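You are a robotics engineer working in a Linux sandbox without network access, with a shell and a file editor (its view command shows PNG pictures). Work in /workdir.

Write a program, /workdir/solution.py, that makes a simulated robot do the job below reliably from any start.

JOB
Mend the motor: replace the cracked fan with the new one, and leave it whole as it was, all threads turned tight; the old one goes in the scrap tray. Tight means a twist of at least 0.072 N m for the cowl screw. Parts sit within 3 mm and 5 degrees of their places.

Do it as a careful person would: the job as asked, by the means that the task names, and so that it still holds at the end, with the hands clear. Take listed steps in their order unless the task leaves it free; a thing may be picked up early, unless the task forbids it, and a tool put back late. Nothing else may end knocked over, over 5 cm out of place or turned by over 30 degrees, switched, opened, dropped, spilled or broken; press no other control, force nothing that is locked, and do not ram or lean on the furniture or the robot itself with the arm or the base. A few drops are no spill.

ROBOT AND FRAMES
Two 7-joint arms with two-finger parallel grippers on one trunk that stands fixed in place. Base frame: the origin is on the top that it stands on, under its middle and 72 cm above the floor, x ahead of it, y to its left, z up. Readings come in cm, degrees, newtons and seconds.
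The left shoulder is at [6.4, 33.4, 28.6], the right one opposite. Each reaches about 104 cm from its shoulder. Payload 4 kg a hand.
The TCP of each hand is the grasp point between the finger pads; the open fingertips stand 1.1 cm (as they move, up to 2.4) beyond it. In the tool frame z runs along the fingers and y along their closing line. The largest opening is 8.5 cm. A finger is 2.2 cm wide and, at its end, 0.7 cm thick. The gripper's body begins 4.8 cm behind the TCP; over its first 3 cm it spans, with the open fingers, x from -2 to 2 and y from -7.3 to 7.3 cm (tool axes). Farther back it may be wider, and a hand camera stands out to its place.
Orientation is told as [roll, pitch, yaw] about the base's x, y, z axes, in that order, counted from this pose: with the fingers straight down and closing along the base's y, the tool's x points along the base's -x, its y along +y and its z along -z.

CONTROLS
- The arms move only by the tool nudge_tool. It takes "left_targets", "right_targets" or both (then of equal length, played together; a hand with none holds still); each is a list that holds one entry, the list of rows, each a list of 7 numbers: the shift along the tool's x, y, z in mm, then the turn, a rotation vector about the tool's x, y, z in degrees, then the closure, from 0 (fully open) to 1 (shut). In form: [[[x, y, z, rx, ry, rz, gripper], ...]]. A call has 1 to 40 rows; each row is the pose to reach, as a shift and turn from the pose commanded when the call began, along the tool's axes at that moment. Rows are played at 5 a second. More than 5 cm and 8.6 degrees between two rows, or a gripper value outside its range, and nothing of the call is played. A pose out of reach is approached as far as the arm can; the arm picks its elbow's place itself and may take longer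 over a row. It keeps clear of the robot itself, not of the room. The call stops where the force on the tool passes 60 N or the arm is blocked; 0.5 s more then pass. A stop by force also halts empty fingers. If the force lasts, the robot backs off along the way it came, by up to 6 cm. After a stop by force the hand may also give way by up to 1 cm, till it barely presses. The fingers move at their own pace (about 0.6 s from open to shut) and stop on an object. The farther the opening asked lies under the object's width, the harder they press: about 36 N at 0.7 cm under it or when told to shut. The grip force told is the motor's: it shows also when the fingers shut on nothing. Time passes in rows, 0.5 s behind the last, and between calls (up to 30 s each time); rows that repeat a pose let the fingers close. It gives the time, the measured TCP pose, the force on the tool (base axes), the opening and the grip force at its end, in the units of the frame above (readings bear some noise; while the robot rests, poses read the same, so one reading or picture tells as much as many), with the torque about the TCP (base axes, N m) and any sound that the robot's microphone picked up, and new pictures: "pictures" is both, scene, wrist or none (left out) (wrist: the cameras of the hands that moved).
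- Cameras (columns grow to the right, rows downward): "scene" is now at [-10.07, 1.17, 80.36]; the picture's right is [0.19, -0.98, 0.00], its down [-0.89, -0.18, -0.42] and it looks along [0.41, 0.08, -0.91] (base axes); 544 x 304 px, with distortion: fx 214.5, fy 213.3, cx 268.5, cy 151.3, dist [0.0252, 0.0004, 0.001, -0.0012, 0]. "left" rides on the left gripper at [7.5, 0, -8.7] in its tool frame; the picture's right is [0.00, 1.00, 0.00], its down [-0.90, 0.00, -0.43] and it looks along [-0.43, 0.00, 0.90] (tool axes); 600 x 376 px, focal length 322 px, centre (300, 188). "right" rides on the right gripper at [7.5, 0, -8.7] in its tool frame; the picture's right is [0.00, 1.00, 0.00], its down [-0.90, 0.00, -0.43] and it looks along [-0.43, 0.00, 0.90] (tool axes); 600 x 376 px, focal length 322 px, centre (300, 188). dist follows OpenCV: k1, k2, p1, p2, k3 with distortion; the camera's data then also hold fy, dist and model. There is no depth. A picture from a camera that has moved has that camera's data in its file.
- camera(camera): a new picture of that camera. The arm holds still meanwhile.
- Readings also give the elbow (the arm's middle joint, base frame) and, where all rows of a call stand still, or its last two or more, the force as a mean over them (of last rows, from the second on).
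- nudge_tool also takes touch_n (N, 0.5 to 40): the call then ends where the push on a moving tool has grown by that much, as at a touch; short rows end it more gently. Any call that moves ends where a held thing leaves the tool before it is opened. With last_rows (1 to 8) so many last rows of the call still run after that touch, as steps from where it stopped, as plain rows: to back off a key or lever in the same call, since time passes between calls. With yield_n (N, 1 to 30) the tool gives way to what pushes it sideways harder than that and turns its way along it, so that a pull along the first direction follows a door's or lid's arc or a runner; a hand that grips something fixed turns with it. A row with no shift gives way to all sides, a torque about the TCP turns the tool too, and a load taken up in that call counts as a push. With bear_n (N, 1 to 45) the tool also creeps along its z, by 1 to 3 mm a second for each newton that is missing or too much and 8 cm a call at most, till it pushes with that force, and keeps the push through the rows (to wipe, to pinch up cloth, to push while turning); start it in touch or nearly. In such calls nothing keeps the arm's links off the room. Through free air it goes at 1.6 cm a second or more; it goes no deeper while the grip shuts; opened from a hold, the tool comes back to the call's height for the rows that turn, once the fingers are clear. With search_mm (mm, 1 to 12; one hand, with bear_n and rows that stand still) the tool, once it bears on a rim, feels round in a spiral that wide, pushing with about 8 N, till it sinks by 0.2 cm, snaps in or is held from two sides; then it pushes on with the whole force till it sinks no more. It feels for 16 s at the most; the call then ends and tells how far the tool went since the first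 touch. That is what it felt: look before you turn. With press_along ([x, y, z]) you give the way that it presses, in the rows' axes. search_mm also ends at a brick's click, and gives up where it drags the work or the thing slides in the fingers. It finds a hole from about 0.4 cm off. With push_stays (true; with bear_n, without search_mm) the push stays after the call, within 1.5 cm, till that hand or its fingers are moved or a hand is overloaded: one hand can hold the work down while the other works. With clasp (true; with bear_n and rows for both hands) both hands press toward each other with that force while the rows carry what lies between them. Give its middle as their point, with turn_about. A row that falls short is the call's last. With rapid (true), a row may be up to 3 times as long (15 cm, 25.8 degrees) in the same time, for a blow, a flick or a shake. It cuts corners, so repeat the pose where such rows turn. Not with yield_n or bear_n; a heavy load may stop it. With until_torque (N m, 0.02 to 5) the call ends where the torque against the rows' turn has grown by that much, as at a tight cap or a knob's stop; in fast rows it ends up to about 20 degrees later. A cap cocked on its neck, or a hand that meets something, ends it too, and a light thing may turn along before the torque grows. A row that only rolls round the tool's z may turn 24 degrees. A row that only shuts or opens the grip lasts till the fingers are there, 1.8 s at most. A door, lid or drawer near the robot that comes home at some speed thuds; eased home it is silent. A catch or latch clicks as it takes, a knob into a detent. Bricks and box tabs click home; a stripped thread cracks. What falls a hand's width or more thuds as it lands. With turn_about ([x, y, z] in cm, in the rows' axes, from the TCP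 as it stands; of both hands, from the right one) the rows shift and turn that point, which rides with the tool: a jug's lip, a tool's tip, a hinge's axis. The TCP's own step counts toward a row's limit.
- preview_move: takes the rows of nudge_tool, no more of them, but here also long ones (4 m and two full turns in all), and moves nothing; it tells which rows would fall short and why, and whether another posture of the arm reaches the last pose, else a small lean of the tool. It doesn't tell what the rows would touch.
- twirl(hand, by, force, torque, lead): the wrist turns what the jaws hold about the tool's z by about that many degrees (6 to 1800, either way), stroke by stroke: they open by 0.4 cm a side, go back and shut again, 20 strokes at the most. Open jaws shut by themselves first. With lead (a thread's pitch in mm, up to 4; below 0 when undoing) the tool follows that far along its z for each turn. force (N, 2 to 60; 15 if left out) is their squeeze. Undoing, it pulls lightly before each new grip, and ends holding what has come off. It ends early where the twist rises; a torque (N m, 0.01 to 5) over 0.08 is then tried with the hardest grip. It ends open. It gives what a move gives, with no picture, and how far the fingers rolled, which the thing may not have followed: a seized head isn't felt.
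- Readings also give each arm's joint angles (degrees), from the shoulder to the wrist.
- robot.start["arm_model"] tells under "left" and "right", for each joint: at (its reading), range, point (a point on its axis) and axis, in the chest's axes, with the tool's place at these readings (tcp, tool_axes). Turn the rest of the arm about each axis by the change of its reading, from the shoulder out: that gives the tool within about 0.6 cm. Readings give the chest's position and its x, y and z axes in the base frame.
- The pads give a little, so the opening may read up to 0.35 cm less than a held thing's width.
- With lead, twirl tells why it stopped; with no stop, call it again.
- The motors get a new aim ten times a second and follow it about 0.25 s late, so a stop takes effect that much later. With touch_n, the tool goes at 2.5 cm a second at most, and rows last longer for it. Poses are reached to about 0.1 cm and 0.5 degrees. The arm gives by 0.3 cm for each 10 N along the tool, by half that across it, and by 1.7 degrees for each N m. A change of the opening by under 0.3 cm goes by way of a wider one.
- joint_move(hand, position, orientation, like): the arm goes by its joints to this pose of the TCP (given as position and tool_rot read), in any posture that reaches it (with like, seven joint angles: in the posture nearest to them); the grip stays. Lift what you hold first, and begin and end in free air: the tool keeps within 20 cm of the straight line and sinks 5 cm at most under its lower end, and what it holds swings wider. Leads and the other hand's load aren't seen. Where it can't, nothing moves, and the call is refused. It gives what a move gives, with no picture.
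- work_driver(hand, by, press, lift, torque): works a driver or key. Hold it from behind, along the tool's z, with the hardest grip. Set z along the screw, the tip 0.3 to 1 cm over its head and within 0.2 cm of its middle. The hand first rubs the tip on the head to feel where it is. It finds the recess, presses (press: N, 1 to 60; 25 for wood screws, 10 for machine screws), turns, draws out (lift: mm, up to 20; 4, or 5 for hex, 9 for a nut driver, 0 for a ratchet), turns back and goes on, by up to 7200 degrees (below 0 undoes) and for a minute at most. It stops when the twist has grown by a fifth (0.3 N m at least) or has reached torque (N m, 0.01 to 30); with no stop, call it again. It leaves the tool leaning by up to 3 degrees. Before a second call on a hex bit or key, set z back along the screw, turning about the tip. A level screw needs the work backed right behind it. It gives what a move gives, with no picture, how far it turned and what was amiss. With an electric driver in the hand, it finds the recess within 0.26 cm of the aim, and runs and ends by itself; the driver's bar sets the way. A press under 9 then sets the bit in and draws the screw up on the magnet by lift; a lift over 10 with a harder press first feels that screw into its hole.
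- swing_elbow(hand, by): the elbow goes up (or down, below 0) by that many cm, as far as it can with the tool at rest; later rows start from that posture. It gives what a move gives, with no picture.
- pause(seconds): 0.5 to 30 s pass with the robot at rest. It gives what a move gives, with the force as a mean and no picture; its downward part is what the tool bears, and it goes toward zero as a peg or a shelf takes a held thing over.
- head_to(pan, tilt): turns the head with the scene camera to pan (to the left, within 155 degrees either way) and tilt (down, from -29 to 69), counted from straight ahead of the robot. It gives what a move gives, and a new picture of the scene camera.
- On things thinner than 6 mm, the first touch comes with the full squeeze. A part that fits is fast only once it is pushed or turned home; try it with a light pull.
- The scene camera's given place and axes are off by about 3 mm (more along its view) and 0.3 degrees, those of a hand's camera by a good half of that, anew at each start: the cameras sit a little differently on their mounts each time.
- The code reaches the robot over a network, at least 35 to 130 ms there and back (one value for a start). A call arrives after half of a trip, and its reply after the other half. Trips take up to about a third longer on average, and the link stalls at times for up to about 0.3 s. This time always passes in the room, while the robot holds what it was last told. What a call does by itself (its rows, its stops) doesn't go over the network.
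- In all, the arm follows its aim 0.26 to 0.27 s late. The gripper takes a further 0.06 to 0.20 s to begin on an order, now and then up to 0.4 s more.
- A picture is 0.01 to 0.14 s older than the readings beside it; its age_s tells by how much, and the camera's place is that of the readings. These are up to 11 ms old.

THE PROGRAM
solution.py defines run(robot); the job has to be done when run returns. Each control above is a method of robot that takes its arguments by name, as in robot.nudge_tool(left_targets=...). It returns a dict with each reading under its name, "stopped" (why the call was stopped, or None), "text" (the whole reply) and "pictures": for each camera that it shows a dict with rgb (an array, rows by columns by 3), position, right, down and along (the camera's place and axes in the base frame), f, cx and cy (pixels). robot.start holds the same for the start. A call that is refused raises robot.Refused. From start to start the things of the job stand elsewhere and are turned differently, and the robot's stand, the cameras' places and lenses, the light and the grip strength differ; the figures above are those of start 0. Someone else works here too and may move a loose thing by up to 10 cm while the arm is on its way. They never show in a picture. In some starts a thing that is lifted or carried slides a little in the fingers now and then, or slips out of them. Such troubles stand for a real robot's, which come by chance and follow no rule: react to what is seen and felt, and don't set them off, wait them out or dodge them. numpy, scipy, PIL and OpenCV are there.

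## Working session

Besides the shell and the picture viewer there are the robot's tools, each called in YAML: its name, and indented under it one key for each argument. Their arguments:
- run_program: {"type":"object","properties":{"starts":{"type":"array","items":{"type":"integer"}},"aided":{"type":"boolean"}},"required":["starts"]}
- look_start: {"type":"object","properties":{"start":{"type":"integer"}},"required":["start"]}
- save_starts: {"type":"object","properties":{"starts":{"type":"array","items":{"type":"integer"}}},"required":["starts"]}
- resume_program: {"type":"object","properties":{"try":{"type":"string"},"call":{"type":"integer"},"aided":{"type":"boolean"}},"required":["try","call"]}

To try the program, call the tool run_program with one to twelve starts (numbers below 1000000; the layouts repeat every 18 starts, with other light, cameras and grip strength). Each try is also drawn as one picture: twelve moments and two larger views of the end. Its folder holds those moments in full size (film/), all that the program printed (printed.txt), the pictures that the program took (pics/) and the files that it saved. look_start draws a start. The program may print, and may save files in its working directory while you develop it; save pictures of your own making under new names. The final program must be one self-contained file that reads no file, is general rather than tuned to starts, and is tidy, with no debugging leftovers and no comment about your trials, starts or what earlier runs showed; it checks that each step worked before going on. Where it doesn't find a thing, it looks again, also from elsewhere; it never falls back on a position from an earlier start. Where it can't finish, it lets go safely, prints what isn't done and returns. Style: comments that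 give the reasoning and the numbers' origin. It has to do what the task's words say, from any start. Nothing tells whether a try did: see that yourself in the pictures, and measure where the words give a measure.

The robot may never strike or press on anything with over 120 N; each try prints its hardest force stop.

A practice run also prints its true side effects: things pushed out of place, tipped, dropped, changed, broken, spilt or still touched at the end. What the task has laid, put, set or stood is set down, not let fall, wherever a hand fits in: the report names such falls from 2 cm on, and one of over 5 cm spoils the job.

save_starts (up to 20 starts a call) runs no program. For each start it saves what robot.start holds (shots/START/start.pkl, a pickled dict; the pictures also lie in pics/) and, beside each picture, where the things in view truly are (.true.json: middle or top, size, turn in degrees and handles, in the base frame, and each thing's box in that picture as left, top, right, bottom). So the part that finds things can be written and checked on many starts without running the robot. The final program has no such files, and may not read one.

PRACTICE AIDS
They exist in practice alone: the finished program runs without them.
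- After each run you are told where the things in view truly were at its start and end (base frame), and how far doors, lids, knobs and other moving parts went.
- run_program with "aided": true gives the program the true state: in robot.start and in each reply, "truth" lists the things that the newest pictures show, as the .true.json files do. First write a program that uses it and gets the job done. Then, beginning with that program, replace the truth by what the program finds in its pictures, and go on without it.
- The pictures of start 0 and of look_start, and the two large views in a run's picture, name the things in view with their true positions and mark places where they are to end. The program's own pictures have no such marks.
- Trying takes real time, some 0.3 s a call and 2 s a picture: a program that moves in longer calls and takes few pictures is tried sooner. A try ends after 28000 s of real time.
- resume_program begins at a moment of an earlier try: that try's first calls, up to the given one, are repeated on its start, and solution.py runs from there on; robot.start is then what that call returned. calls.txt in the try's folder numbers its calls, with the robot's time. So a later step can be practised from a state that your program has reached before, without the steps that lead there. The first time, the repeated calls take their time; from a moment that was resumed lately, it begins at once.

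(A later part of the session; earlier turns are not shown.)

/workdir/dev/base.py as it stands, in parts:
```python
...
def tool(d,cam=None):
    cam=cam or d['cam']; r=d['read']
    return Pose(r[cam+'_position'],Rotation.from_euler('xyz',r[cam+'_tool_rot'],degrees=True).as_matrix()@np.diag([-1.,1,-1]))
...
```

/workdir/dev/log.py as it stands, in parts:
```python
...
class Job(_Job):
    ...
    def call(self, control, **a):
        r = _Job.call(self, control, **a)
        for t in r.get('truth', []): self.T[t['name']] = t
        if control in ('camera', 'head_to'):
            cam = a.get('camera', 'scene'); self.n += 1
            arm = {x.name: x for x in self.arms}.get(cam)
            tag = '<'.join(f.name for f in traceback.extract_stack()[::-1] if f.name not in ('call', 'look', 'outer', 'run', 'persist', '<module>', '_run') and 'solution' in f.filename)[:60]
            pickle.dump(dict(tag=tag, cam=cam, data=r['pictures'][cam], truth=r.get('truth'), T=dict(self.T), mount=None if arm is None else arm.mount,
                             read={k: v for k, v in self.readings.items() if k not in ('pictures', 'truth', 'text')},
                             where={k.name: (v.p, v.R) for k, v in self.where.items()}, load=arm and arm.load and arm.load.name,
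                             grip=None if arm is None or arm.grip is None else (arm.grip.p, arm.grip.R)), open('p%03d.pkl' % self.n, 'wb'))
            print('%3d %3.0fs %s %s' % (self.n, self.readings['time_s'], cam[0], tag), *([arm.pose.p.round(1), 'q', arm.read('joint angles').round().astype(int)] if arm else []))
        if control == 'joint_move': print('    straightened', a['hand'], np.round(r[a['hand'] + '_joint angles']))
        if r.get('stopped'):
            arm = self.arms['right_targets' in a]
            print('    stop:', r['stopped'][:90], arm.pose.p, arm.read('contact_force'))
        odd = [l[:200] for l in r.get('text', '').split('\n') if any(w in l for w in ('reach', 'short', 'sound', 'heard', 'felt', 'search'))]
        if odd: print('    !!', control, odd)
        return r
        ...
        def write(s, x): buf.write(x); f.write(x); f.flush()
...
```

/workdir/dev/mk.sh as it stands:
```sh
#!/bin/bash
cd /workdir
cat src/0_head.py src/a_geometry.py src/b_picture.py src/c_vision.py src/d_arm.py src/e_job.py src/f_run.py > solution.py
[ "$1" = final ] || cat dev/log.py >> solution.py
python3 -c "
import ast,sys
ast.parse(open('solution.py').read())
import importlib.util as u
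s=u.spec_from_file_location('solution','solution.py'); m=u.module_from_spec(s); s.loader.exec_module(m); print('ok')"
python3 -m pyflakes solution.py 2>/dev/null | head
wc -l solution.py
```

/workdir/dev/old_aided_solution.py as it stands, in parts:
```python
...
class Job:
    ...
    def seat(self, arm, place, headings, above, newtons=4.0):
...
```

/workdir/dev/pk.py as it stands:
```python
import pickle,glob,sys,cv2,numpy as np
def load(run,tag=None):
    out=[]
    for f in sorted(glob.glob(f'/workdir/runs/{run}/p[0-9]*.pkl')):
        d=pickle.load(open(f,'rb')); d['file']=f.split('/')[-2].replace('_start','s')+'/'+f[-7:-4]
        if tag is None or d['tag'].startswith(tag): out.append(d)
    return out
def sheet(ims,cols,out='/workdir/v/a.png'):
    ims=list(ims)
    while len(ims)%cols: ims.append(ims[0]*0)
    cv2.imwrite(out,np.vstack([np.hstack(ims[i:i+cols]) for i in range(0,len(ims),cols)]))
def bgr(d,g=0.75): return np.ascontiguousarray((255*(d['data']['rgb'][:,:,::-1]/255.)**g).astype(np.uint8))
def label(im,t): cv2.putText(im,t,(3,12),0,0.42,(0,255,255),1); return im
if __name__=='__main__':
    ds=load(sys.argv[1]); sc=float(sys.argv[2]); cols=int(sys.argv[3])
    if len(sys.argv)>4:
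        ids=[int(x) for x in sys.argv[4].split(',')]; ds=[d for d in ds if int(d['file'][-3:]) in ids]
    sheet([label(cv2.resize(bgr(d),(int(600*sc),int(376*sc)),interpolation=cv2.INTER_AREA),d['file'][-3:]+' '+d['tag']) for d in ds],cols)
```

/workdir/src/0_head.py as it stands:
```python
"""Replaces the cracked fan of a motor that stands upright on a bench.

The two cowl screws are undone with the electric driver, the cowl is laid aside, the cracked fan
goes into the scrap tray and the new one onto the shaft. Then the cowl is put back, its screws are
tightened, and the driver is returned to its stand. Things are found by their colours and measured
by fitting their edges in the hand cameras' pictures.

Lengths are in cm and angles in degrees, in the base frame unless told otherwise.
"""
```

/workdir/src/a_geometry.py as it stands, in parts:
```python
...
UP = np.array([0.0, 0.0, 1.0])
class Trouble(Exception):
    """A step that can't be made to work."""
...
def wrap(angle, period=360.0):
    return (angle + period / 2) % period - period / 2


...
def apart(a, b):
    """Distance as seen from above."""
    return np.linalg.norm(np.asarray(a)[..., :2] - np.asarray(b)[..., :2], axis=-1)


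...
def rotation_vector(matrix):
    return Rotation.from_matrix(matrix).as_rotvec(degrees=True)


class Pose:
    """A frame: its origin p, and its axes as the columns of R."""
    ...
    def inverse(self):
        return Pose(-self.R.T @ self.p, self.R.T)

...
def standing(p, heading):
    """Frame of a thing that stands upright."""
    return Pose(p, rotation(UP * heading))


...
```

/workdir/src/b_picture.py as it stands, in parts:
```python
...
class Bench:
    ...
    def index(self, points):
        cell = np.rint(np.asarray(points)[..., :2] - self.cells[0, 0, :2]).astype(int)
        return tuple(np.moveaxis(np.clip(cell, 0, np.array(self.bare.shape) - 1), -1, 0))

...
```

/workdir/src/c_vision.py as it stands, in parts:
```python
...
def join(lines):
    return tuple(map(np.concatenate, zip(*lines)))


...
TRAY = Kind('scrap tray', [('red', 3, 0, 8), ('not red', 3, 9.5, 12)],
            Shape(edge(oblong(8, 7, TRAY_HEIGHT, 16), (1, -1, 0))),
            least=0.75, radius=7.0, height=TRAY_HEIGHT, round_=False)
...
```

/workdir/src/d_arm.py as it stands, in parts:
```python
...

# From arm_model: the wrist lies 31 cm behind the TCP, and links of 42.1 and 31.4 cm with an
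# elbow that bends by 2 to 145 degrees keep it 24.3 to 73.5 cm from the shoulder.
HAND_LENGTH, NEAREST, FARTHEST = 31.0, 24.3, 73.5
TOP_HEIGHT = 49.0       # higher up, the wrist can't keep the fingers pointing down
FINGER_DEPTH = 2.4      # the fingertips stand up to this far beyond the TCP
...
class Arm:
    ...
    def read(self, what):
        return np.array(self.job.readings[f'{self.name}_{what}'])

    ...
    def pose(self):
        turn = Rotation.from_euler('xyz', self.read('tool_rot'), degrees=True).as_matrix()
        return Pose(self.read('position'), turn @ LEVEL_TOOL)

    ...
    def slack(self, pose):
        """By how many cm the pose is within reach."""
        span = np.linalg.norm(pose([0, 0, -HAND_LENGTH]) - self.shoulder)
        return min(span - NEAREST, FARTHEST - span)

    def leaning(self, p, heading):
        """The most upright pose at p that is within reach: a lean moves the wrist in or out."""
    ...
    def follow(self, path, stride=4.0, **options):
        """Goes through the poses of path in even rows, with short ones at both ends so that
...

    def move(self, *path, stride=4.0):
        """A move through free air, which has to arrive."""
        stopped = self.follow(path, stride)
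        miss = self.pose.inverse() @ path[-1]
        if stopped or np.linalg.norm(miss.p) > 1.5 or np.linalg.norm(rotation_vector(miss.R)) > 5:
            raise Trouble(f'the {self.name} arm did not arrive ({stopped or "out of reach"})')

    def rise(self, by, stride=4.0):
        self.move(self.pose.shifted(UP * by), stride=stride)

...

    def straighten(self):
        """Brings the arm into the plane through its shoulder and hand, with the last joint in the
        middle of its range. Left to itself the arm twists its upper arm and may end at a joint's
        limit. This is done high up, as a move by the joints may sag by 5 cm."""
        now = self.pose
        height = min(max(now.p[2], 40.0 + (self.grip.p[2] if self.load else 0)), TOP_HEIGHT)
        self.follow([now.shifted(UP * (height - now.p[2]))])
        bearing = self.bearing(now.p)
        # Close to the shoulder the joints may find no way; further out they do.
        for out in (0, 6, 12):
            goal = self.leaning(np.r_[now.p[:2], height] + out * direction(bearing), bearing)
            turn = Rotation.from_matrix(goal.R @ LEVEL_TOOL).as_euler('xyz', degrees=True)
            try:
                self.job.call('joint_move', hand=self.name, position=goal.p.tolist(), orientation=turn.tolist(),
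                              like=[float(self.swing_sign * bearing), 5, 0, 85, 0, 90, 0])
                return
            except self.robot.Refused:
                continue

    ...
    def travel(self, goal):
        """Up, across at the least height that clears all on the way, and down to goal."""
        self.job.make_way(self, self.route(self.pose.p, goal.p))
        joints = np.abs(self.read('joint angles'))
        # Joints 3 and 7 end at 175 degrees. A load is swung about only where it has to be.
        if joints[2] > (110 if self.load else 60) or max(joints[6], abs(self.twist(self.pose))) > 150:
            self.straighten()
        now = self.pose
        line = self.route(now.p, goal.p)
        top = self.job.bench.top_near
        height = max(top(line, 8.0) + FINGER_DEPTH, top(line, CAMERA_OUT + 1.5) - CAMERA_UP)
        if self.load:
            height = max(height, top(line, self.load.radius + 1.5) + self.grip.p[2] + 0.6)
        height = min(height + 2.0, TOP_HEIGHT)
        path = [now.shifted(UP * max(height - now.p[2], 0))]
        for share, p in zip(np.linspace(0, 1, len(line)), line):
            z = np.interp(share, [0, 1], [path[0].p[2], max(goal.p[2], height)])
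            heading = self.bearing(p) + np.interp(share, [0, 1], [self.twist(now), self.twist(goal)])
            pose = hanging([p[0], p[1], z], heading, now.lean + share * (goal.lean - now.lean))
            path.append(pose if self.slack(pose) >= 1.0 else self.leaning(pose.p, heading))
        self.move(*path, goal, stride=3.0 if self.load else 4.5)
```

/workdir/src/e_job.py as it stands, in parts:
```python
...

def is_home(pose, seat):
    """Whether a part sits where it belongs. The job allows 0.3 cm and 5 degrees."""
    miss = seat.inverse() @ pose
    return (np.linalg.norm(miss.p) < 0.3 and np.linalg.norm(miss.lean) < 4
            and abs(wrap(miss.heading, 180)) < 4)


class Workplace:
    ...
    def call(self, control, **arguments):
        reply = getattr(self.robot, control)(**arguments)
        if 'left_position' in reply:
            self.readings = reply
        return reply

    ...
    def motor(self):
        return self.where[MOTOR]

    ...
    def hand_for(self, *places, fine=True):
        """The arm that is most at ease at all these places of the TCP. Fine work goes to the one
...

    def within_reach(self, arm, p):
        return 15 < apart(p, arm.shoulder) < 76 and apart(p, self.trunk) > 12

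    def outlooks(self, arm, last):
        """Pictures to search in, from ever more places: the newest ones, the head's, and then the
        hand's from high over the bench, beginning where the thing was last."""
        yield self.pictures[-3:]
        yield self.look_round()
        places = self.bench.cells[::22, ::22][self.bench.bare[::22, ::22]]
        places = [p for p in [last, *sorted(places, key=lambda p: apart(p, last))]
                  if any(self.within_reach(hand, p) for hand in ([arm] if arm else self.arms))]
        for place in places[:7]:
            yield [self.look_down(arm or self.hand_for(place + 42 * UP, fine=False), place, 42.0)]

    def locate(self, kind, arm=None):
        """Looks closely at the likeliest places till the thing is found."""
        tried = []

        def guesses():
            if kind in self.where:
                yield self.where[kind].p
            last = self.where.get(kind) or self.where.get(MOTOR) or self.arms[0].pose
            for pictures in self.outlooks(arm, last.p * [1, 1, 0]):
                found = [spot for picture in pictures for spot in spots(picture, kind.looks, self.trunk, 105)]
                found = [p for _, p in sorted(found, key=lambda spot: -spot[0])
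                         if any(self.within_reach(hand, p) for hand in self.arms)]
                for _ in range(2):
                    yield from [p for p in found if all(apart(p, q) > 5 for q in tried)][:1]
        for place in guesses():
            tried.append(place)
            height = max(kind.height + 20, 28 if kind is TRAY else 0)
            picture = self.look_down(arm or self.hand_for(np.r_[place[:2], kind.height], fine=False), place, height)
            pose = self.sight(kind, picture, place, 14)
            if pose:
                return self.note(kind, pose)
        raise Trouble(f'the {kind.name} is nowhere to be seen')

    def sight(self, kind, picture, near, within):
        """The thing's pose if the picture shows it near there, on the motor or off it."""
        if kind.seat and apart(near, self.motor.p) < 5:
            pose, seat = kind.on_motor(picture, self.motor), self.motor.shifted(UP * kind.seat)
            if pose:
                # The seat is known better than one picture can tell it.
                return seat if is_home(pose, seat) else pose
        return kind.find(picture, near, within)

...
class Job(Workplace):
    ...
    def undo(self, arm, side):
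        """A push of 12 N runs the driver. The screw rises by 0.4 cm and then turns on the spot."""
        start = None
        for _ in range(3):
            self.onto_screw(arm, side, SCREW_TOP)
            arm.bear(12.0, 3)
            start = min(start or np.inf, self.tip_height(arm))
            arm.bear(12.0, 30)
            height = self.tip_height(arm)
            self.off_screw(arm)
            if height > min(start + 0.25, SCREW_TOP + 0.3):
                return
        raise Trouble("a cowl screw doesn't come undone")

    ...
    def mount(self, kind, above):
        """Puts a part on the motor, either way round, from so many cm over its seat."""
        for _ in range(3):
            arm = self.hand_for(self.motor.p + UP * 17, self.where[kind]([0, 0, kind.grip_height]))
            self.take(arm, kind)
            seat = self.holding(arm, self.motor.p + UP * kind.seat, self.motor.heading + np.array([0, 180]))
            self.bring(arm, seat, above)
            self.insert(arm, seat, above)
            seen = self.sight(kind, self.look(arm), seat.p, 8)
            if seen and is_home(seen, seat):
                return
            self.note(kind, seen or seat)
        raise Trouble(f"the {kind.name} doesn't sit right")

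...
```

View /workdir/v/a.png

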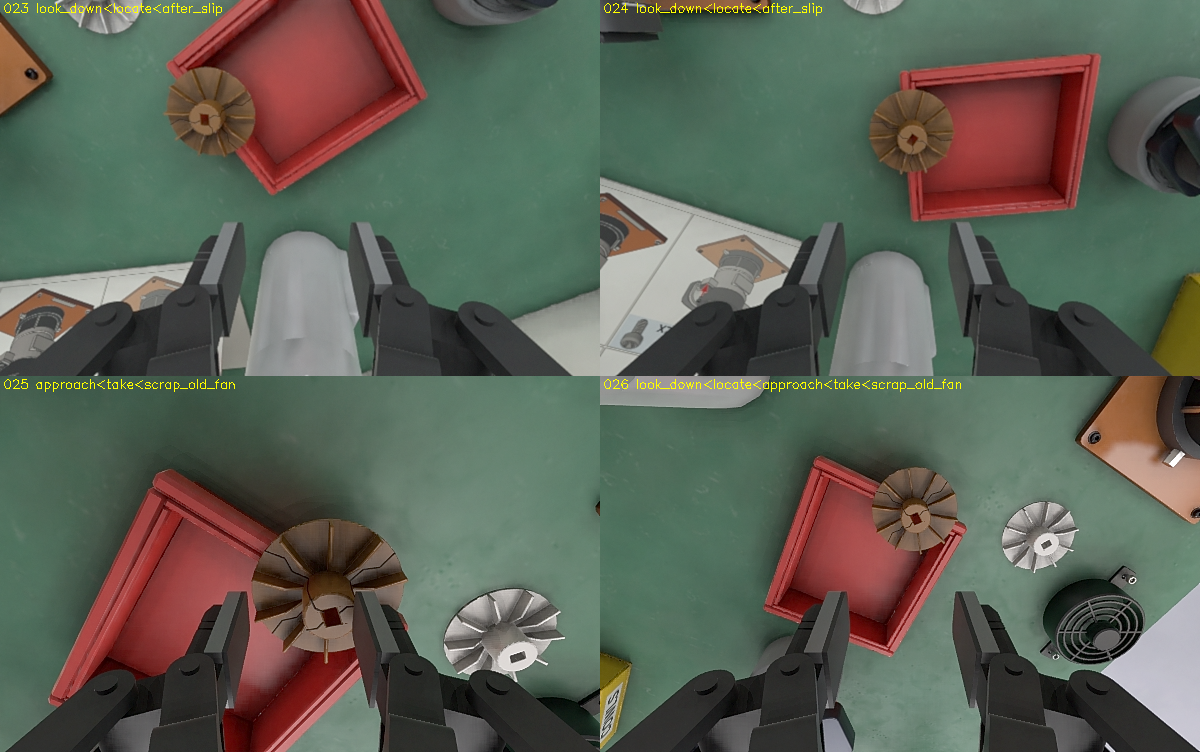

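```bash
cd /workdir/dev; cat > t8.py <<'EOF'
from base import *
for run in sorted(glob.glob('/workdir/runs/022_start*')):
    st=pickle.load(open('/workdir/shots/%s/start.pkl'%run.split('start')[1],'rb')); out=[]
    for d in load(run.split('/')[-1]):
        if d['cam']=='scene': continue
        j=Pose(st['chest position'],np.array(st['chest axes']).T)(st['arm_model'][d['cam']]['point']); S=np.array([j[0,0],j[0,1],j[1,2]])
        span=tool(d)([0,0,-31])-S; L=np.linalg.norm(span)
        a=np.arccos(np.clip((42.1**2+L*L-31.4**2)/(2*42.1*L),-1,1)); top=S[2]+42.1*np.sin(np.arcsin(span[2]/L)+a)
        out.append('%.0f'%(top-d['read'][d['cam']+'_elbow'][2]))
    print(run.split('start')[1],' '.join(out))
EOF
python3 t8.py
```

```text
10 -0 0 -0 0 0 -0 0 13 12 0 -0 9 9 6 0 0 0 0 -0 0 0 0 1 1 1 0 0 0 -0 -0 2 3 0 -0 0 0 -0 0 0 1 1 -0
11 0 0 0 -0 0 0 0 19 16 0 -0 9 10 3 0 0 4 0 0 4 5 5 4 4 1 1 0 -0 -0 0 0 1 1 1 1 0 -0 1 1 -0 -0 2
12 0 -0 0 0 0 0 0 18 16 0 -0 11 11 3 0 -0 3 0 0 3 5 4 3 3 0 0 4 4 -0 -0 5 5 -0 0 0 -0 -0 -0 0 1 1 0
13 0 0 0 0 0 1 0 2 2 0 0 2 2 1 1 1 1 0 0 1 2 2 1 1 1 0 -0 1 2 1 1 7 7 3 3 0 1 1 1 1 1 1 0
14 0 0 -0 -0 0 0 0 13 11 0 0 12 11 2 3 3 2 0 0 4 5 5 3 3 -1 0 -0 0 -0 0 2 2 0 -0 10 10 -0 0 -0 0 0 0 0 3 3 0
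2 -0 -0 -0 0 0 0 0 0 -0 -0 0 -0 0 1 0 -0 1 0 0 0 -0 0 -0 0 0 0 0 0 -1
3 0 -0 -0 0 0 0 0 13 11 0 0 12 12 0 -0 0 1 -0 -0 0 0 0 1 0 0 -0 0 0 1 -0 0 10 13 0 12 12
5 0 -0 0 -0 0 0 0 10 10 0 0 12 12 1 0 0 1 0 -0 2 3 3 2 2 -0 -0 1 2 0 0 9 8 10 11 1 2 2 1 1 8 9 7
6 0 0 0 0 0 1 2 5 4 -0 -0 7 7 0 0 0 0 -0 0 1 1 1 1 0 0 0 1 1 0 0 11 11 -0 -0 -0 0 0 -0 0 3 3 -0
7 0 0 0 -0 0 0 0 0 -0 0 -0 -0 0 0 -0 1 0 0 -0 0 0 0 1 1 0 -0 1 1 0 0 0 0 -0 0 -0 0 0 0 0 -0 -0 0
8 0 0 -0 0 0 1 1 -0 -0 0 0 -0 0 0 0 0 0 0 0 -0 0 0 1 1 1 1 1 0 1 0 0 -0 0 0 0 0 0 -0 0 0 -0 -0 -0
9 -0 0 -0 0 -0 0 0 13 12 -0 0 12 13 2 4 4 3 0 -0 3 5 5 3 3 -0 -0 2 2 0 0 9 10 -0 -0 0 0 0 -0 -0 3 2 0
```

```bash
cd /workdir; python3 - <<'EOF'
s=open('src/d_arm.py').read()
s=s.replace('''# From arm_model: the wrist lies 31 cm behind the TCP, and links of 42.1 and 31.4 cm with an
# elbow that bends by 2 to 145 degrees keep it 24.3 to 73.5 cm from the shoulder.
HAND_LENGTH, NEAREST, FARTHEST = 31.0, 24.3, 73.5
''','''# From arm_model: the links' lengths up to the TCP. An elbow that bends by 2 to 145 degrees keeps
# the wrist 24.3 to 73.5 cm from the shoulder.
UPPER_ARM, FOREARM, HAND_LENGTH = 42.1, 31.4, 31.0
NEAREST, FARTHEST = 24.3, 73.5
''')
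old=s[s.index("    def move(self, *path"):s.index("    def rise(self")]
new='''    def is_at(self, pose):
        miss = self.pose.inverse() @ pose
        return np.linalg.norm(miss.p) < 1.5 and np.linalg.norm(rotation_vector(miss.R)) < 5

    def move(self, *path, stride=4.0):
        """A move through free air, which has to arrive. A low elbow may be in the trunk's way."""
        stopped = self.follow(path, stride)
        if not stopped and not self.is_at(path[-1]) and apart(self.pose.p, path[-1].p) < 3:
            self.raise_elbow()
            stopped = self.follow(path[-1:], stride)
        if stopped or not self.is_at(path[-1]):
            raise Trouble(f'the {self.name} arm did not arrive ({stopped or "out of reach"})')

'''
s=s.replace(old,new)
s=s.replace('''    def straighten(self):''','''    def raise_elbow(self):
        """With the hand near the shoulder, the elbow creeps sideways and down toward the trunk."""
        span = self.pose([0, 0, -HAND_LENGTH]) - self.shoulder
        length = np.linalg.norm(span)
        bend = np.arccos(min((UPPER_ARM ** 2 + length ** 2 - FOREARM ** 2) / (2 * UPPER_ARM * length), 1))
        highest = self.shoulder[2] + UPPER_ARM * np.sin(np.arcsin(span[2] / length) + bend)
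        if highest - self.read('elbow')[2] > 3.0:
            self.job.call('swing_elbow', hand=self.name, by=25)

    def straighten(self):''')
s=s.replace('''        self.move(*path, goal, stride=3.0 if self.load else 4.5)
''','''        self.move(*path, goal, stride=3.0 if self.load else 4.5)
        self.raise_elbow()
''')
open('src/d_arm.py','w').write(s)

s=open('src/e_job.py').read()
s=s.replace('''def is_home(pose, seat):
    """Whether a part sits where it belongs. The job allows 0.3 cm and 5 degrees."""
    miss = seat.inverse() @ pose
    return (np.linalg.norm(miss.p) < 0.3 and np.linalg.norm(miss.lean) < 4
            and abs(wrap(miss.heading, 180)) < 4)''','''def is_home(pose, seat, turn=4.0):
    """Whether a part sits where it belongs. The job allows 0.3 cm and 5 degrees."""
    miss = seat.inverse() @ pose
    return (np.linalg.norm(miss.p) < 0.3 and np.linalg.norm(miss.lean) < 4
            and abs(wrap(miss.heading, 180)) < turn)''')
s=s.replace('''                # The seat is known better than one picture can tell it.
                return seat if is_home(pose, seat) else pose''','''                # The seat is known better than one picture can tell it.
                return standing(seat.p, pose.heading) if is_home(pose, seat, 10) else pose''')
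s=s.replace('''        for _ in range(3):
            arm = self.hand_for(self.motor.p + UP * 17, self.where[kind]''','''        # The fan has more play on its shaft than the job allows, so its turn is checked closely.
        for turn in (2.5, 2.5, 3.5, 4.5):
            arm = self.hand_for(self.motor.p + UP * 17, self.where[kind]''')
s=s.replace("if seen and is_home(seen, seat):\n                return\n","if seen and is_home(seen, seat, turn):\n                return\n")
s=s.replace('''    def within_reach(self, arm, p):
        return 15 < apart(p, arm.shoulder) < 76 and apart(p, self.trunk) > 12
''','''    def within_reach(self, arm, p):
        return arm.slack(arm.leaning(p, 0)) >= 1.0 and apart(p, arm.shoulder) > 12 and apart(p, self.trunk) > 10
''')
s=s.replace("if any(self.within_reach(hand, p) for hand in ([arm] if arm else self.arms))]","if any(self.within_reach(hand, p + 42 * UP) for hand in ([arm] if arm else self.arms))]")
s=s.replace("if any(self.within_reach(hand, p) for hand in self.arms)]","if any(self.within_reach(hand, p + height * UP) for hand in ([arm] if arm else self.arms))]")
s=s.replace('''        tried = []

        def guesses():''','''        tried, height = [], max(kind.height + 20, 28 if kind is TRAY else 0)

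        def guesses():''')
s=s.replace('''            height = max(kind.height + 20, 28 if kind is TRAY else 0)
            picture''','''            picture''')
open('src/e_job.py','w').write(s)
s=open('dev/log.py').read()
s=s.replace("        if r.get('stopped'):","        if control == 'swing_elbow': print('    elbow up', np.round(r[a['hand'] + '_joint angles']))\n        if r.get('stopped'):")
open('dev/log.py','w').write(s)
EOF
dev/mk.sh
```

```text
ok
1389 solution.py
```

run_program:
  starts: [15,16,17,19,20,21,22,25,26,28,29,30]
  aided: true

```text
start 15: the program ran to its end; ended at 385 s after 195 calls; force stops 0; side effects: none; picture: runs/024_start15/film.png
truly, at the start (base frame, cm): new fan middle [34.1, 58.6, 1.1], turned 75.0 degrees; fan cowl middle [26.2, 44.5, 14.7], turned -135.0 degrees; cracked fan middle [26.2, 44.5, 14.0], turned -135.0 degrees; scrap tray top [57.7, 56.5, 0.4], turned 106.0 degrees; leaflet middle [39.8, 12.7, 13.3], turned -140.0 degrees; electric cross screwdriver middle [12.1, 20.4, 15.9], turned -135.0 degrees; scrap tray middle [57.7, 56.5, 2.0], turned -164.0 degrees
truly, at the end (base frame, cm): new fan middle [26.1, 44.5, 14.0], turned 45.0 degrees; fan cowl middle [26.2, 44.6, 14.7], turned -135.0 degrees; cowl screw middle [30.3, 48.6, 12.5], turned -177.0 degrees; cracked fan middle [57.7, 56.5, 1.5], turned -135.0 degrees; scrap tray top [57.7, 56.5, 0.4], turned 106.0 degrees; leaflet middle [39.8, 12.7, 13.3], turned -140.0 degrees; electric cross screwdriver middle [12.0, 20.3, 15.9], turned -135.0 degrees; way bar (green end pushed in: it drives in; red: o middle [12.4, 20.0, 10.8], slid to -0.5 (shut -0.5, open 0.5); scrap tray middle [57.7, 56.5, 2.0], turned -164.0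 degrees
truly, parts that move: electric cross screwdriver shaft turns from 0 (shut) to 360 (open) degrees: -0 at the start, -0 to 8846.5 on the way, 3951.6 at the end; way bar (green end pushed in: it drives in; red: o slides from -5 (shut) to 5 (open) mm: -5 at the start, -5 to 5 on the way, -5 at the end
The motor is mended, and the cracked fan is in the scrap tray.

start 16: the program ran to its end; ended at 482 s after 243 calls; force stops 0; side effects: none; picture: runs/024_start16/film.png
truly, at the start (base frame, cm): new fan middle [40.1, 55.5, 1.1], turned 122.0 degrees; fan cowl middle [26.2, 44.5, 14.7], turned -135.0 degrees; cowl screw middle [30.3, 48.6, 12.5], turned -135.0 degrees; cracked fan middle [26.2, 44.5, 14.0], turned -135.0 degrees; scrap tray top [58.6, 41.9, 0.4], turned 111.0 degrees; leaflet middle [41.5, 11.5, 13.3], turned -130.0 degrees; electric cross screwdriver middle [12.1, 20.4, 15.9], turned -135.0 degrees
truly, at the end (base frame, cm): new fan middle [26.2, 44.5, 14.0], turned 45.0 degrees; fan cowl middle [26.1, 44.5, 14.7], turned -135.0 degrees; cracked fan middle [58.6, 41.9, 1.5], turned -150.0 degrees; scrap tray top [58.6, 41.9, 0.4], turned 111.0 degrees; electric cross screwdriver middle [11.6, 20.5, 15.9], turned -134.0 degrees; way bar (green end pushed in: it drives in; red: o middle [11.4, 20.9, 10.8], slid to 0.5 (shut -0.5, open 0.5); leaflet middle [41.5, 11.5, 13.3], turned -130.0 degrees
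truly, parts that move: way bar (green end pushed in: it drives in; red: o slides from -5 (shut) to 5 (open) mm: -5 at the start, -5 to 5 on the way, 5 at the end; electric cross screwdriver shaft turns from 0 (shut) to 360 (open) degrees: -0 at the start, -0 to 8650 on the way, 4831.4 at the end
Stopped: a cowl screw doesn't get tight. Not done: tighten the cowl screws and put the driver back
    find driver near [12.  20.6]: [12.06 20.48  0.82] h45.8 l[-0.23 -1.83] (3.7s)

start 17: the program ran to its end; ended at 428 s after 223 calls; force stops 0; side effects: none; picture: runs/024_start17/film.png
truly, at the start (base frame, cm): new fan middle [33.4, 59.2, 1.1], turned -62.0 degrees; fan cowl middle [26.2, 44.5, 14.7], turned -135.0 degrees; cowl screw middle [30.3, 48.6, 12.5], turned -135.0 degrees; cracked fan middle [26.2, 44.5, 14.0], turned -135.0 degrees; scrap tray top [59.4, 42.6, 0.4], turned 142.0 degrees; leaflet middle [41.2, 9.3, 13.3], turned -148.0 degrees; electric cross screwdriver middle [12.1, 20.4, 15.9], turned -135.0 degrees
truly, at the end (base frame, cm): new fan middle [26.2, 44.5, 14.0], turned -135.0 degrees; fan cowl middle [26.1, 44.6, 14.7], turned -135.0 degrees; cowl screw middle [30.3, 48.6, 12.5], turned 76.0 degrees; cracked fan middle [59.2, 42.7, 1.5], turned -150.0 degrees; scrap tray top [59.4, 42.6, 0.4], turned 142.0 degrees; leaflet middle [41.2, 9.3, 13.3], turned -148.0 degrees; electric cross screwdriver middle [11.9, 20.4, 15.9], turned -135.0 degrees; way bar (green end pushed in: it drives in; red: o middle [12.3, 20.1, 10.9], slid to -0.5 (shut -0.5, open 0.5); scrap tray middle [59.4, 42.6, 2.0], turned -128.0 degrees
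truly, parts that move: way bar (green end pushed in: it drives in; red: o slides from -5 (shut) to 5 (open) mm: -5 at the start, -5 to 5 on the way, -5 at the end; electric cross screwdriver shaft turns from 0 (shut) to 360 (open) degrees: -0 at the start, -0 to 8706.9 on the way, 3867.8 at the end
The motor is mended, and the cracked fan is in the scrap tray.

start 19: the program ran to its end; ended at 395 s after 207 calls; force stops 0; side effects: none; picture: runs/024_start19/film.png
truly, at the start (base frame, cm): new fan middle [40.1, 57.3, 1.1], turned 104.0 degrees; fan cowl middle [26.2, 44.5, 14.7], turned -135.0 degrees; cowl screw middle [30.3, 48.6, 12.5], turned -135.0 degrees; cracked fan middle [26.2, 44.5, 14.0], turned -135.0 degrees; scrap tray top [60.6, 42.3, 0.4], turned 131.0 degrees; leaflet middle [43.3, 2.2, 13.3], turned -146.0 degrees; electric cross screwdriver middle [12.1, 20.4, 15.9], turned -135.0 degrees
truly, at the end (base frame, cm): new fan middle [26.1, 44.6, 14.0], turned 45.0 degrees; fan cowl middle [26.2, 44.6, 14.7], turned -135.0 degrees; cowl screw middle [30.3, 48.6, 12.5], turned 173.0 degrees; cracked fan middle [60.4, 42.3, 1.5], turned -149.0 degrees; scrap tray top [60.6, 42.3, 0.4], turned 131.0 degrees; electric cross screwdriver middle [12.0, 20.2, 15.9], turned -135.0 degrees; way bar (green end pushed in: it drives in; red: o middle [12.4, 20.0, 10.8], slid to -0.5 (shut -0.5, open 0.5); leaflet middle [43.3, 2.2, 13.3], turned -146.0 degrees; scrap tray middle [60.6, 42.3, 2.0], turned -139.0 degrees
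truly, parts that move: electric cross screwdriver shaft turns from 0 (shut) to 360 (open) degrees: -0 at the start, -0 to 8990.5 on the way, 4239.7 at the end; way bar (green end pushed in: it drives in; red: o slides from -5 (shut) to 5 (open) mm: -5 at the start, -5 to 5 on the way, -5 at the end
The motor is mended, and the cracked fan is in the scrap tray.

start 20: the program ran to its end; ended at 428 s after 218 calls; force stops 0; side effects: none; picture: runs/024_start20/film.png
truly, at the start (base frame, cm): new fan middle [29.5, 10.0, 1.1], turned 110.0 degrees; fan cowl middle [44.5, 19.1, 14.7], turned 45.0 degrees; cowl screw middle [40.4, 15.0, 12.5], turned 45.0 degrees; cowl screw middle [48.6, 23.2, 12.5], turned 45.0 degrees; cracked fan middle [44.5, 19.1, 14.0], turned 45.0 degrees; scrap tray top [11.9, 12.6, 0.4], turned -40.0 degrees; leaflet middle [30.4, 51.1, 13.3], turned 22.0 degrees; electric cross screwdriver middle [58.6, 43.2, 15.9], turned 45.0 degrees; way bar (green end pushed in: it drives in; red: o middle [58.3, 43.6, 10.8], slid to -0.5 (shut -0.5, open 0.5); electric cross screwdriver shaft middle [58.7, 43.2, 5.5], turned to -0.0 degrees (shut 0.0, open 360.0); scrap tray middle [11.9, 12.6, 2.0], turned 50.0 degrees
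truly, at the end (base frame, cm): new fan middle [44.6, 19.1, 14.0], turned -135.0 degrees; fan cowl middle [44.5, 19.1, 14.7], turned 45.0 degrees; cowl screw middle [40.4, 15.0, 12.5], turned 73.0 degrees; cowl screw middle [48.6, 23.2, 12.5], turned 141.0 degrees; cracked fan middle [12.0, 12.4, 1.5], turned 45.0 degrees; scrap tray top [11.9, 12.6, 0.4], turned -40.0 degrees; electric cross screwdriver middle [58.6, 43.0, 15.9], turned 46.0 degrees; leaflet middle [30.4, 51.1, 13.3], turned 22.0 degrees; scrap tray middle [11.9, 12.6, 2.0], turned 50.0 degrees
truly, parts that move: way bar (green end pushed in: it drives in; red: o slides from -5 (shut) to 5 (open) mm: -5 at the start, -5 to 5 on the way, -5 at the end; electric cross screwdriver shaft turns from 0 (shut) to 360 (open) degrees: -0 at the start, -0 to 8680.1 on the way, 3799.1 at the end
The motor is mended, and the cracked fan is in the scrap tray.

start 21: the program ran to its end; ended at 394 s after 209 calls; force stops 0; side effects: none; picture: runs/024_start21/film.png
truly, at the start (base frame, cm): new fan middle [41.8, 64.3, 1.1], turned -39.0 degrees; fan cowl middle [26.2, 44.5, 14.7], turned -135.0 degrees; cowl screw middle [30.3, 48.6, 12.5], turned -135.0 degrees; cowl screw middle [22.1, 40.4, 12.5], turned -135.0 degrees; cracked fan middle [26.2, 44.5, 14.0], turned -135.0 degrees; scrap tray top [52.0, 39.0, 0.4], turned 99.0 degrees; leaflet middle [33.5, -0.5, 13.3], turned -132.0 degrees; electric cross screwdriver middle [12.1, 20.4, 15.9], turned -135.0 degrees
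truly, at the end (base frame, cm): new fan middle [26.1, 44.5, 14.0], turned 45.0 degrees; fan cowl middle [26.1, 44.6, 14.7], turned -135.0 degrees; cowl screw middle [30.3, 48.6, 12.5], turned 143.0 degrees; cracked fan middle [51.9, 38.9, 1.5], turned -150.0 degrees; scrap tray top [52.0, 39.0, 0.4], turned 99.0 degrees; electric cross screwdriver middle [12.1, 20.4, 15.9], turned -135.0 degrees; leaflet middle [33.5, -0.5, 13.3], turned -132.0 degrees; scrap tray middle [52.0, 39.0, 2.0], turned -171.0 degrees
truly, parts that move: way bar (green end pushed in: it drives in; red: o slides from -5 (shut) to 5 (open) mm: -5 at the start, -5 to 5 on the way, -5 at the end; electric cross screwdriver shaft turns from 0 (shut) to 360 (open) degrees: -0 at the start, -0 to 8975.7 on the way, 4212.6 at the end
The motor is mended, and the cracked fan is in the scrap tray.

start 22: the program ran to its end; ended at 395 s after 207 calls; force stops 0; side effects: none; picture: runs/024_start22/film.png
truly, at the start (base frame, cm): new fan middle [42.3, -13.2, 1.1], turned 28.0 degrees; fan cowl middle [23.3, 2.1, 14.7], turned 135.0 degrees; cowl screw middle [27.4, -2.0, 12.5], turned 135.0 degrees; cracked fan middle [23.3, 2.1, 14.0], turned 135.0 degrees; scrap tray top [16.4, -22.9, 0.4], turned 48.0 degrees; scrap tray middle [16.4, -22.9, 2.0], turned 138.0 degrees
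truly, at the end (base frame, cm): new fan middle [23.3, 2.2, 14.0], turned -45.0 degrees; fan cowl middle [23.3, 2.2, 14.7], turned 135.0 degrees; cowl screw middle [27.4, -2.0, 12.5], turned 33.0 degrees; cracked fan middle [16.3, -22.7, 1.5], turned 136.0 degrees; scrap tray top [16.4, -22.9, 0.4], turned 48.0 degrees; electric cross screwdriver middle [-0.9, 16.4, 15.9], turned 135.0 degrees; way bar (green end pushed in: it drives in; red: o middle [-1.1, 16.0, 10.8], slid to -0.5 (shut -0.5, open 0.5); scrap tray middle [16.4, -22.9, 2.0], turned 138.0 degrees
truly, parts that move: electric cross screwdriver shaft turns from 0 (shut) to 360 (open) degrees: -0 at the start, -0 to 8128 on the way, 3328.1 at the end; way bar (green end pushed in: it drives in; red: o slides from -5 (shut) to 5 (open) mm: -5 at the start, -5 to 5 on the way, -5 at the end
The motor is mended, and the cracked fan is in the scrap tray.

start 25: the program ran to its end; ended at 428 s after 215 calls; force stops 0; side effects: none; picture: runs/024_start25/film.png
truly, at the start (base frame, cm): new fan middle [25.0, -5.3, 1.1], turned 29.0 degrees; fan cowl middle [37.5, 12.0, 14.7], turned 45.0 degrees; cowl screw middle [33.4, 7.9, 12.5], turned 45.0 degrees; cowl screw middle [41.6, 16.1, 12.5], turned 45.0 degrees; cracked fan middle [37.5, 12.0, 14.0], turned 45.0 degrees; scrap tray top [17.9, 21.4, 0.4], turned -71.0 degrees; electric cross screwdriver middle [51.5, 36.2, 15.9], turned 45.0 degrees; way bar (green end pushed in: it drives in; red: o middle [51.2, 36.5, 10.8], slid to -0.5 (shut -0.5, open 0.5); leaflet middle [36.1, 53.7, 13.3], turned 49.0 degrees; scrap tray middle [17.9, 21.4, 2.0], turned 19.0 degrees
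truly, at the end (base frame, cm): new fan middle [37.5, 12.0, 14.0], turned 45.0 degrees; fan cowl middle [37.5, 12.1, 14.7], turned 45.0 degrees; cowl screw middle [33.4, 7.9, 12.5], turned -33.0 degrees; cowl screw middle [41.6, 16.1, 12.5], turned -172.0 degrees; cracked fan middle [18.1, 21.6, 1.5], turned 60.0 degrees; scrap tray top [17.9, 21.4, 0.4], turned -71.0 degrees; electric cross screwdriver middle [51.2, 36.1, 15.9], turned 45.0 degrees; scrap tray middle [17.9, 21.4, 2.0], turned 19.0 degrees; electric cross screwdriver shaft middle [51.6, 36.1, 5.5], turned to 3898.6 degrees (shut 0.0, open 360.0)
truly, parts that move: way bar (green end pushed in: it drives in; red: o slides from -5 (shut) to 5 (open) mm: -5 at the start, -5 to 5 on the way, -5 at the end; electric cross screwdriver shaft turns from 0 (shut) to 360 (open) degrees: -0 at the start, -0 to 8709.7 on the way, 3898.6 at the end
The motor is mended, and the cracked fan is in the scrap tray.

start 26: the program ran to its end; ended at 401 s after 216 calls; force stops 0; side effects: none; picture: runs/024_start26/film.png
truly, at the start (base frame, cm): new fan middle [34.0, -2.7, 1.1], turned -106.0 degrees; fan cowl middle [44.5, 19.1, 14.7], turned 45.0 degrees; cowl screw middle [40.4, 15.0, 12.5], turned 45.0 degrees; cowl screw middle [48.6, 23.2, 12.5], turned 45.0 degrees; cracked fan middle [44.5, 19.1, 14.0], turned 45.0 degrees; scrap tray top [21.0, 23.5, 0.4], turned -60.0 degrees; electric cross screwdriver middle [58.6, 43.2, 15.9], turned 45.0 degrees; way bar (green end pushed in: it drives in; red: o middle [58.3, 43.5, 10.8], slid to -0.5 (shut -0.5, open 0.5); scrap tray middle [21.0, 23.5, 2.0], turned 30.0 degrees; leaflet middle [22.0, 57.2, 13.3], turned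 46.0 degrees; electric cross screwdriver shaft middle [58.7, 43.2, 5.5], turned to -0.0 degrees (shut 0.0, open 360.0)
truly, at the end (base frame, cm): new fan middle [44.5, 19.2, 14.0], turned -135.0 degrees; fan cowl middle [44.5, 19.1, 14.7], turned 45.0 degrees; cowl screw middle [40.4, 15.0, 12.5], turned 17.0 degrees; cowl screw middle [48.6, 23.2, 12.5], turned 14.0 degrees; cracked fan middle [21.1, 23.5, 1.5], turned 75.0 degrees; scrap tray top [21.0, 23.5, 0.4], turned -60.0 degrees; electric cross screwdriver middle [58.5, 42.9, 15.9], turned 46.0 degrees; scrap tray middle [21.0, 23.5, 2.0], turned 30.0 degrees
truly, parts that move: way bar (green end pushed in: it drives in; red: o slides from -5 (shut) to 5 (open) mm: -5 at the start, -5 to 5 on the way, -5 at the end; electric cross screwdriver shaft turns from 0 (shut) to 360 (open) degrees: -0 at the start, -0 to 8472.8 on the way, 3657.4 at the end
The motor is mended, and the cracked fan is in the scrap tray.

start 28: the program ran to its end; ended at 377 s after 197 calls; force stops 0; side effects: none; picture: runs/024_start28/film.png
truly, at the start (base frame, cm): new fan middle [35.7, -12.7, 1.1], turned 56.0 degrees; fan cowl middle [19.8, 5.7, 14.7], turned 135.0 degrees; cracked fan middle [19.8, 5.7, 14.0], turned 135.0 degrees; scrap tray top [28.6, -27.7, 0.4], turned 41.0 degrees; scrap tray middle [28.6, -27.7, 2.0], turned 131.0 degrees
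truly, at the end (base frame, cm): new fan middle [19.8, 5.6, 14.0], turned 135.0 degrees; fan cowl middle [19.8, 5.6, 14.7], turned 135.0 degrees; cowl screw middle [23.9, 1.6, 12.5], turned -104.0 degrees; cracked fan middle [28.5, -27.5, 1.5], turned 136.0 degrees; scrap tray top [28.6, -27.7, 0.4], turned 41.0 degrees; electric cross screwdriver middle [-4.2, 19.6, 15.9], turned 135.0 degrees; way bar (green end pushed in: it drives in; red: o middle [-4.6, 19.3, 10.9], slid to -0.5 (shut -0.5, open 0.5); scrap tray middle [28.6, -27.7, 2.0], turned 131.0 degrees; yellow cowls bin middle [31.1, -70.7, 4.5], turned 137.0 degrees; leaflet middle [-18.1, -10.0, 13.3], turned 131.0 degrees
truly, parts that move: way bar (green end pushed in: it drives in; red: o slides from -5 (shut) to 5 (open) mm: -5 at the start, -5 to 5 on the way, -5 at the end; electric cross screwdriver shaft turns from 0 (shut) to 360 (open) degrees: -0 at the start, -0 to 8801.9 on the way, 4127.9 at the end
The motor is mended, and the cracked fan is in the scrap tray.

start 29: the program ran to its end; ended at 418 s after 212 calls; force stops 0; side effects: none; picture: runs/024_start29/film.png
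truly, at the start (base frame, cm): new fan middle [28.8, -1.8, 1.1], turned -170.0 degrees; fan cowl middle [16.3, 9.2, 14.7], turned 135.0 degrees; cracked fan middle [16.3, 9.2, 14.0], turned 135.0 degrees; scrap tray top [18.8, -20.3, 0.4], turned 64.0 degrees; scrap tray middle [18.8, -20.3, 2.0], turned 154.0 degrees
truly, at the end (base frame, cm): new fan middle [16.2, 9.2, 14.0], turned 135.0 degrees; fan cowl middle [16.3, 9.2, 14.7], turned 135.0 degrees; cowl screw middle [20.4, 5.1, 12.5], turned 127.0 degrees; cracked fan middle [18.7, -20.3, 1.5], turned 120.0 degrees; scrap tray top [18.8, -20.3, 0.4], turned 64.0 degrees; electric cross screwdriver middle [-8.0, 23.6, 15.9], turned 136.0 degrees; way bar (green end pushed in: it drives in; red: o middle [-8.2, 23.1, 10.8], slid to -0.5 (shut -0.5, open 0.5); scrap tray middle [18.8, -20.3, 2.0], turned 154.0 degrees; leaflet middle [-17.0, -7.3, 13.3], turned 139.0 degrees; yellow cowls bin middle [27.6, -67.2, 4.5], turned 137.0 degrees
truly, parts that move: way bar (green end pushed in: it drives in; red: o slides from -5 (shut) to 5 (open) mm: -5 at the start, -5 to 5 on the way, -5 at the end; electric cross screwdriver shaft turns from 0 (shut) to 360 (open) degrees: -0 at the start, -0 to 8652.4 on the way, 3800.9 at the end
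The cracked fan slipped out of the fingers; picking it up again.
The motor is mended, and the cracked fan is in the scrap tray.

start 30: the program ran to its end; ended at 401 s after 204 calls; force stops 0; side effects: none; picture: runs/024_start30/film.png
truly, at the start (base frame, cm): new fan middle [24.0, -4.7, 1.1], turned 85.0 degrees; fan cowl middle [16.3, 9.2, 14.7], turned 135.0 degrees; cracked fan middle [16.3, 9.2, 14.0], turned 135.0 degrees; scrap tray top [33.1, -20.5, 0.4], turned 22.0 degrees; scrap tray middle [33.1, -20.5, 2.0], turned 112.0 degrees
truly, at the end (base frame, cm): new fan middle [16.2, 9.2, 14.0], turned 135.0 degrees; fan cowl middle [16.2, 9.2, 14.7], turned 135.0 degrees; cowl screw middle [20.4, 5.1, 12.5], turned 168.0 degrees; cracked fan middle [33.2, -20.4, 1.5], turned 136.0 degrees; scrap tray top [33.1, -20.5, 0.4], turned 22.0 degrees; electric cross screwdriver middle [-8.0, 23.5, 15.9], turned 134.0 degrees; way bar (green end pushed in: it drives in; red: o middle [-8.3, 23.0, 10.8], slid to -0.5 (shut -0.5, open 0.5); yellow cowls bin middle [27.6, -67.2, 4.5], turned 137.0 degrees; scrap tray middle [33.1, -20.5, 2.0], turned 112.0 degrees
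truly, parts that move: way bar (green end pushed in: it drives in; red: o slides from -5 (shut) to 5 (open) mm: -5 at the start, -5 to 5 on the way, -5 at the end; electric cross screwdriver shaft turns from 0 (shut) to 360 (open) degrees: -0 at the start, -0 to 8280.7 on the way, 3495.3 at the end
The motor is mended, and the cracked fan is in the scrap tray.
```

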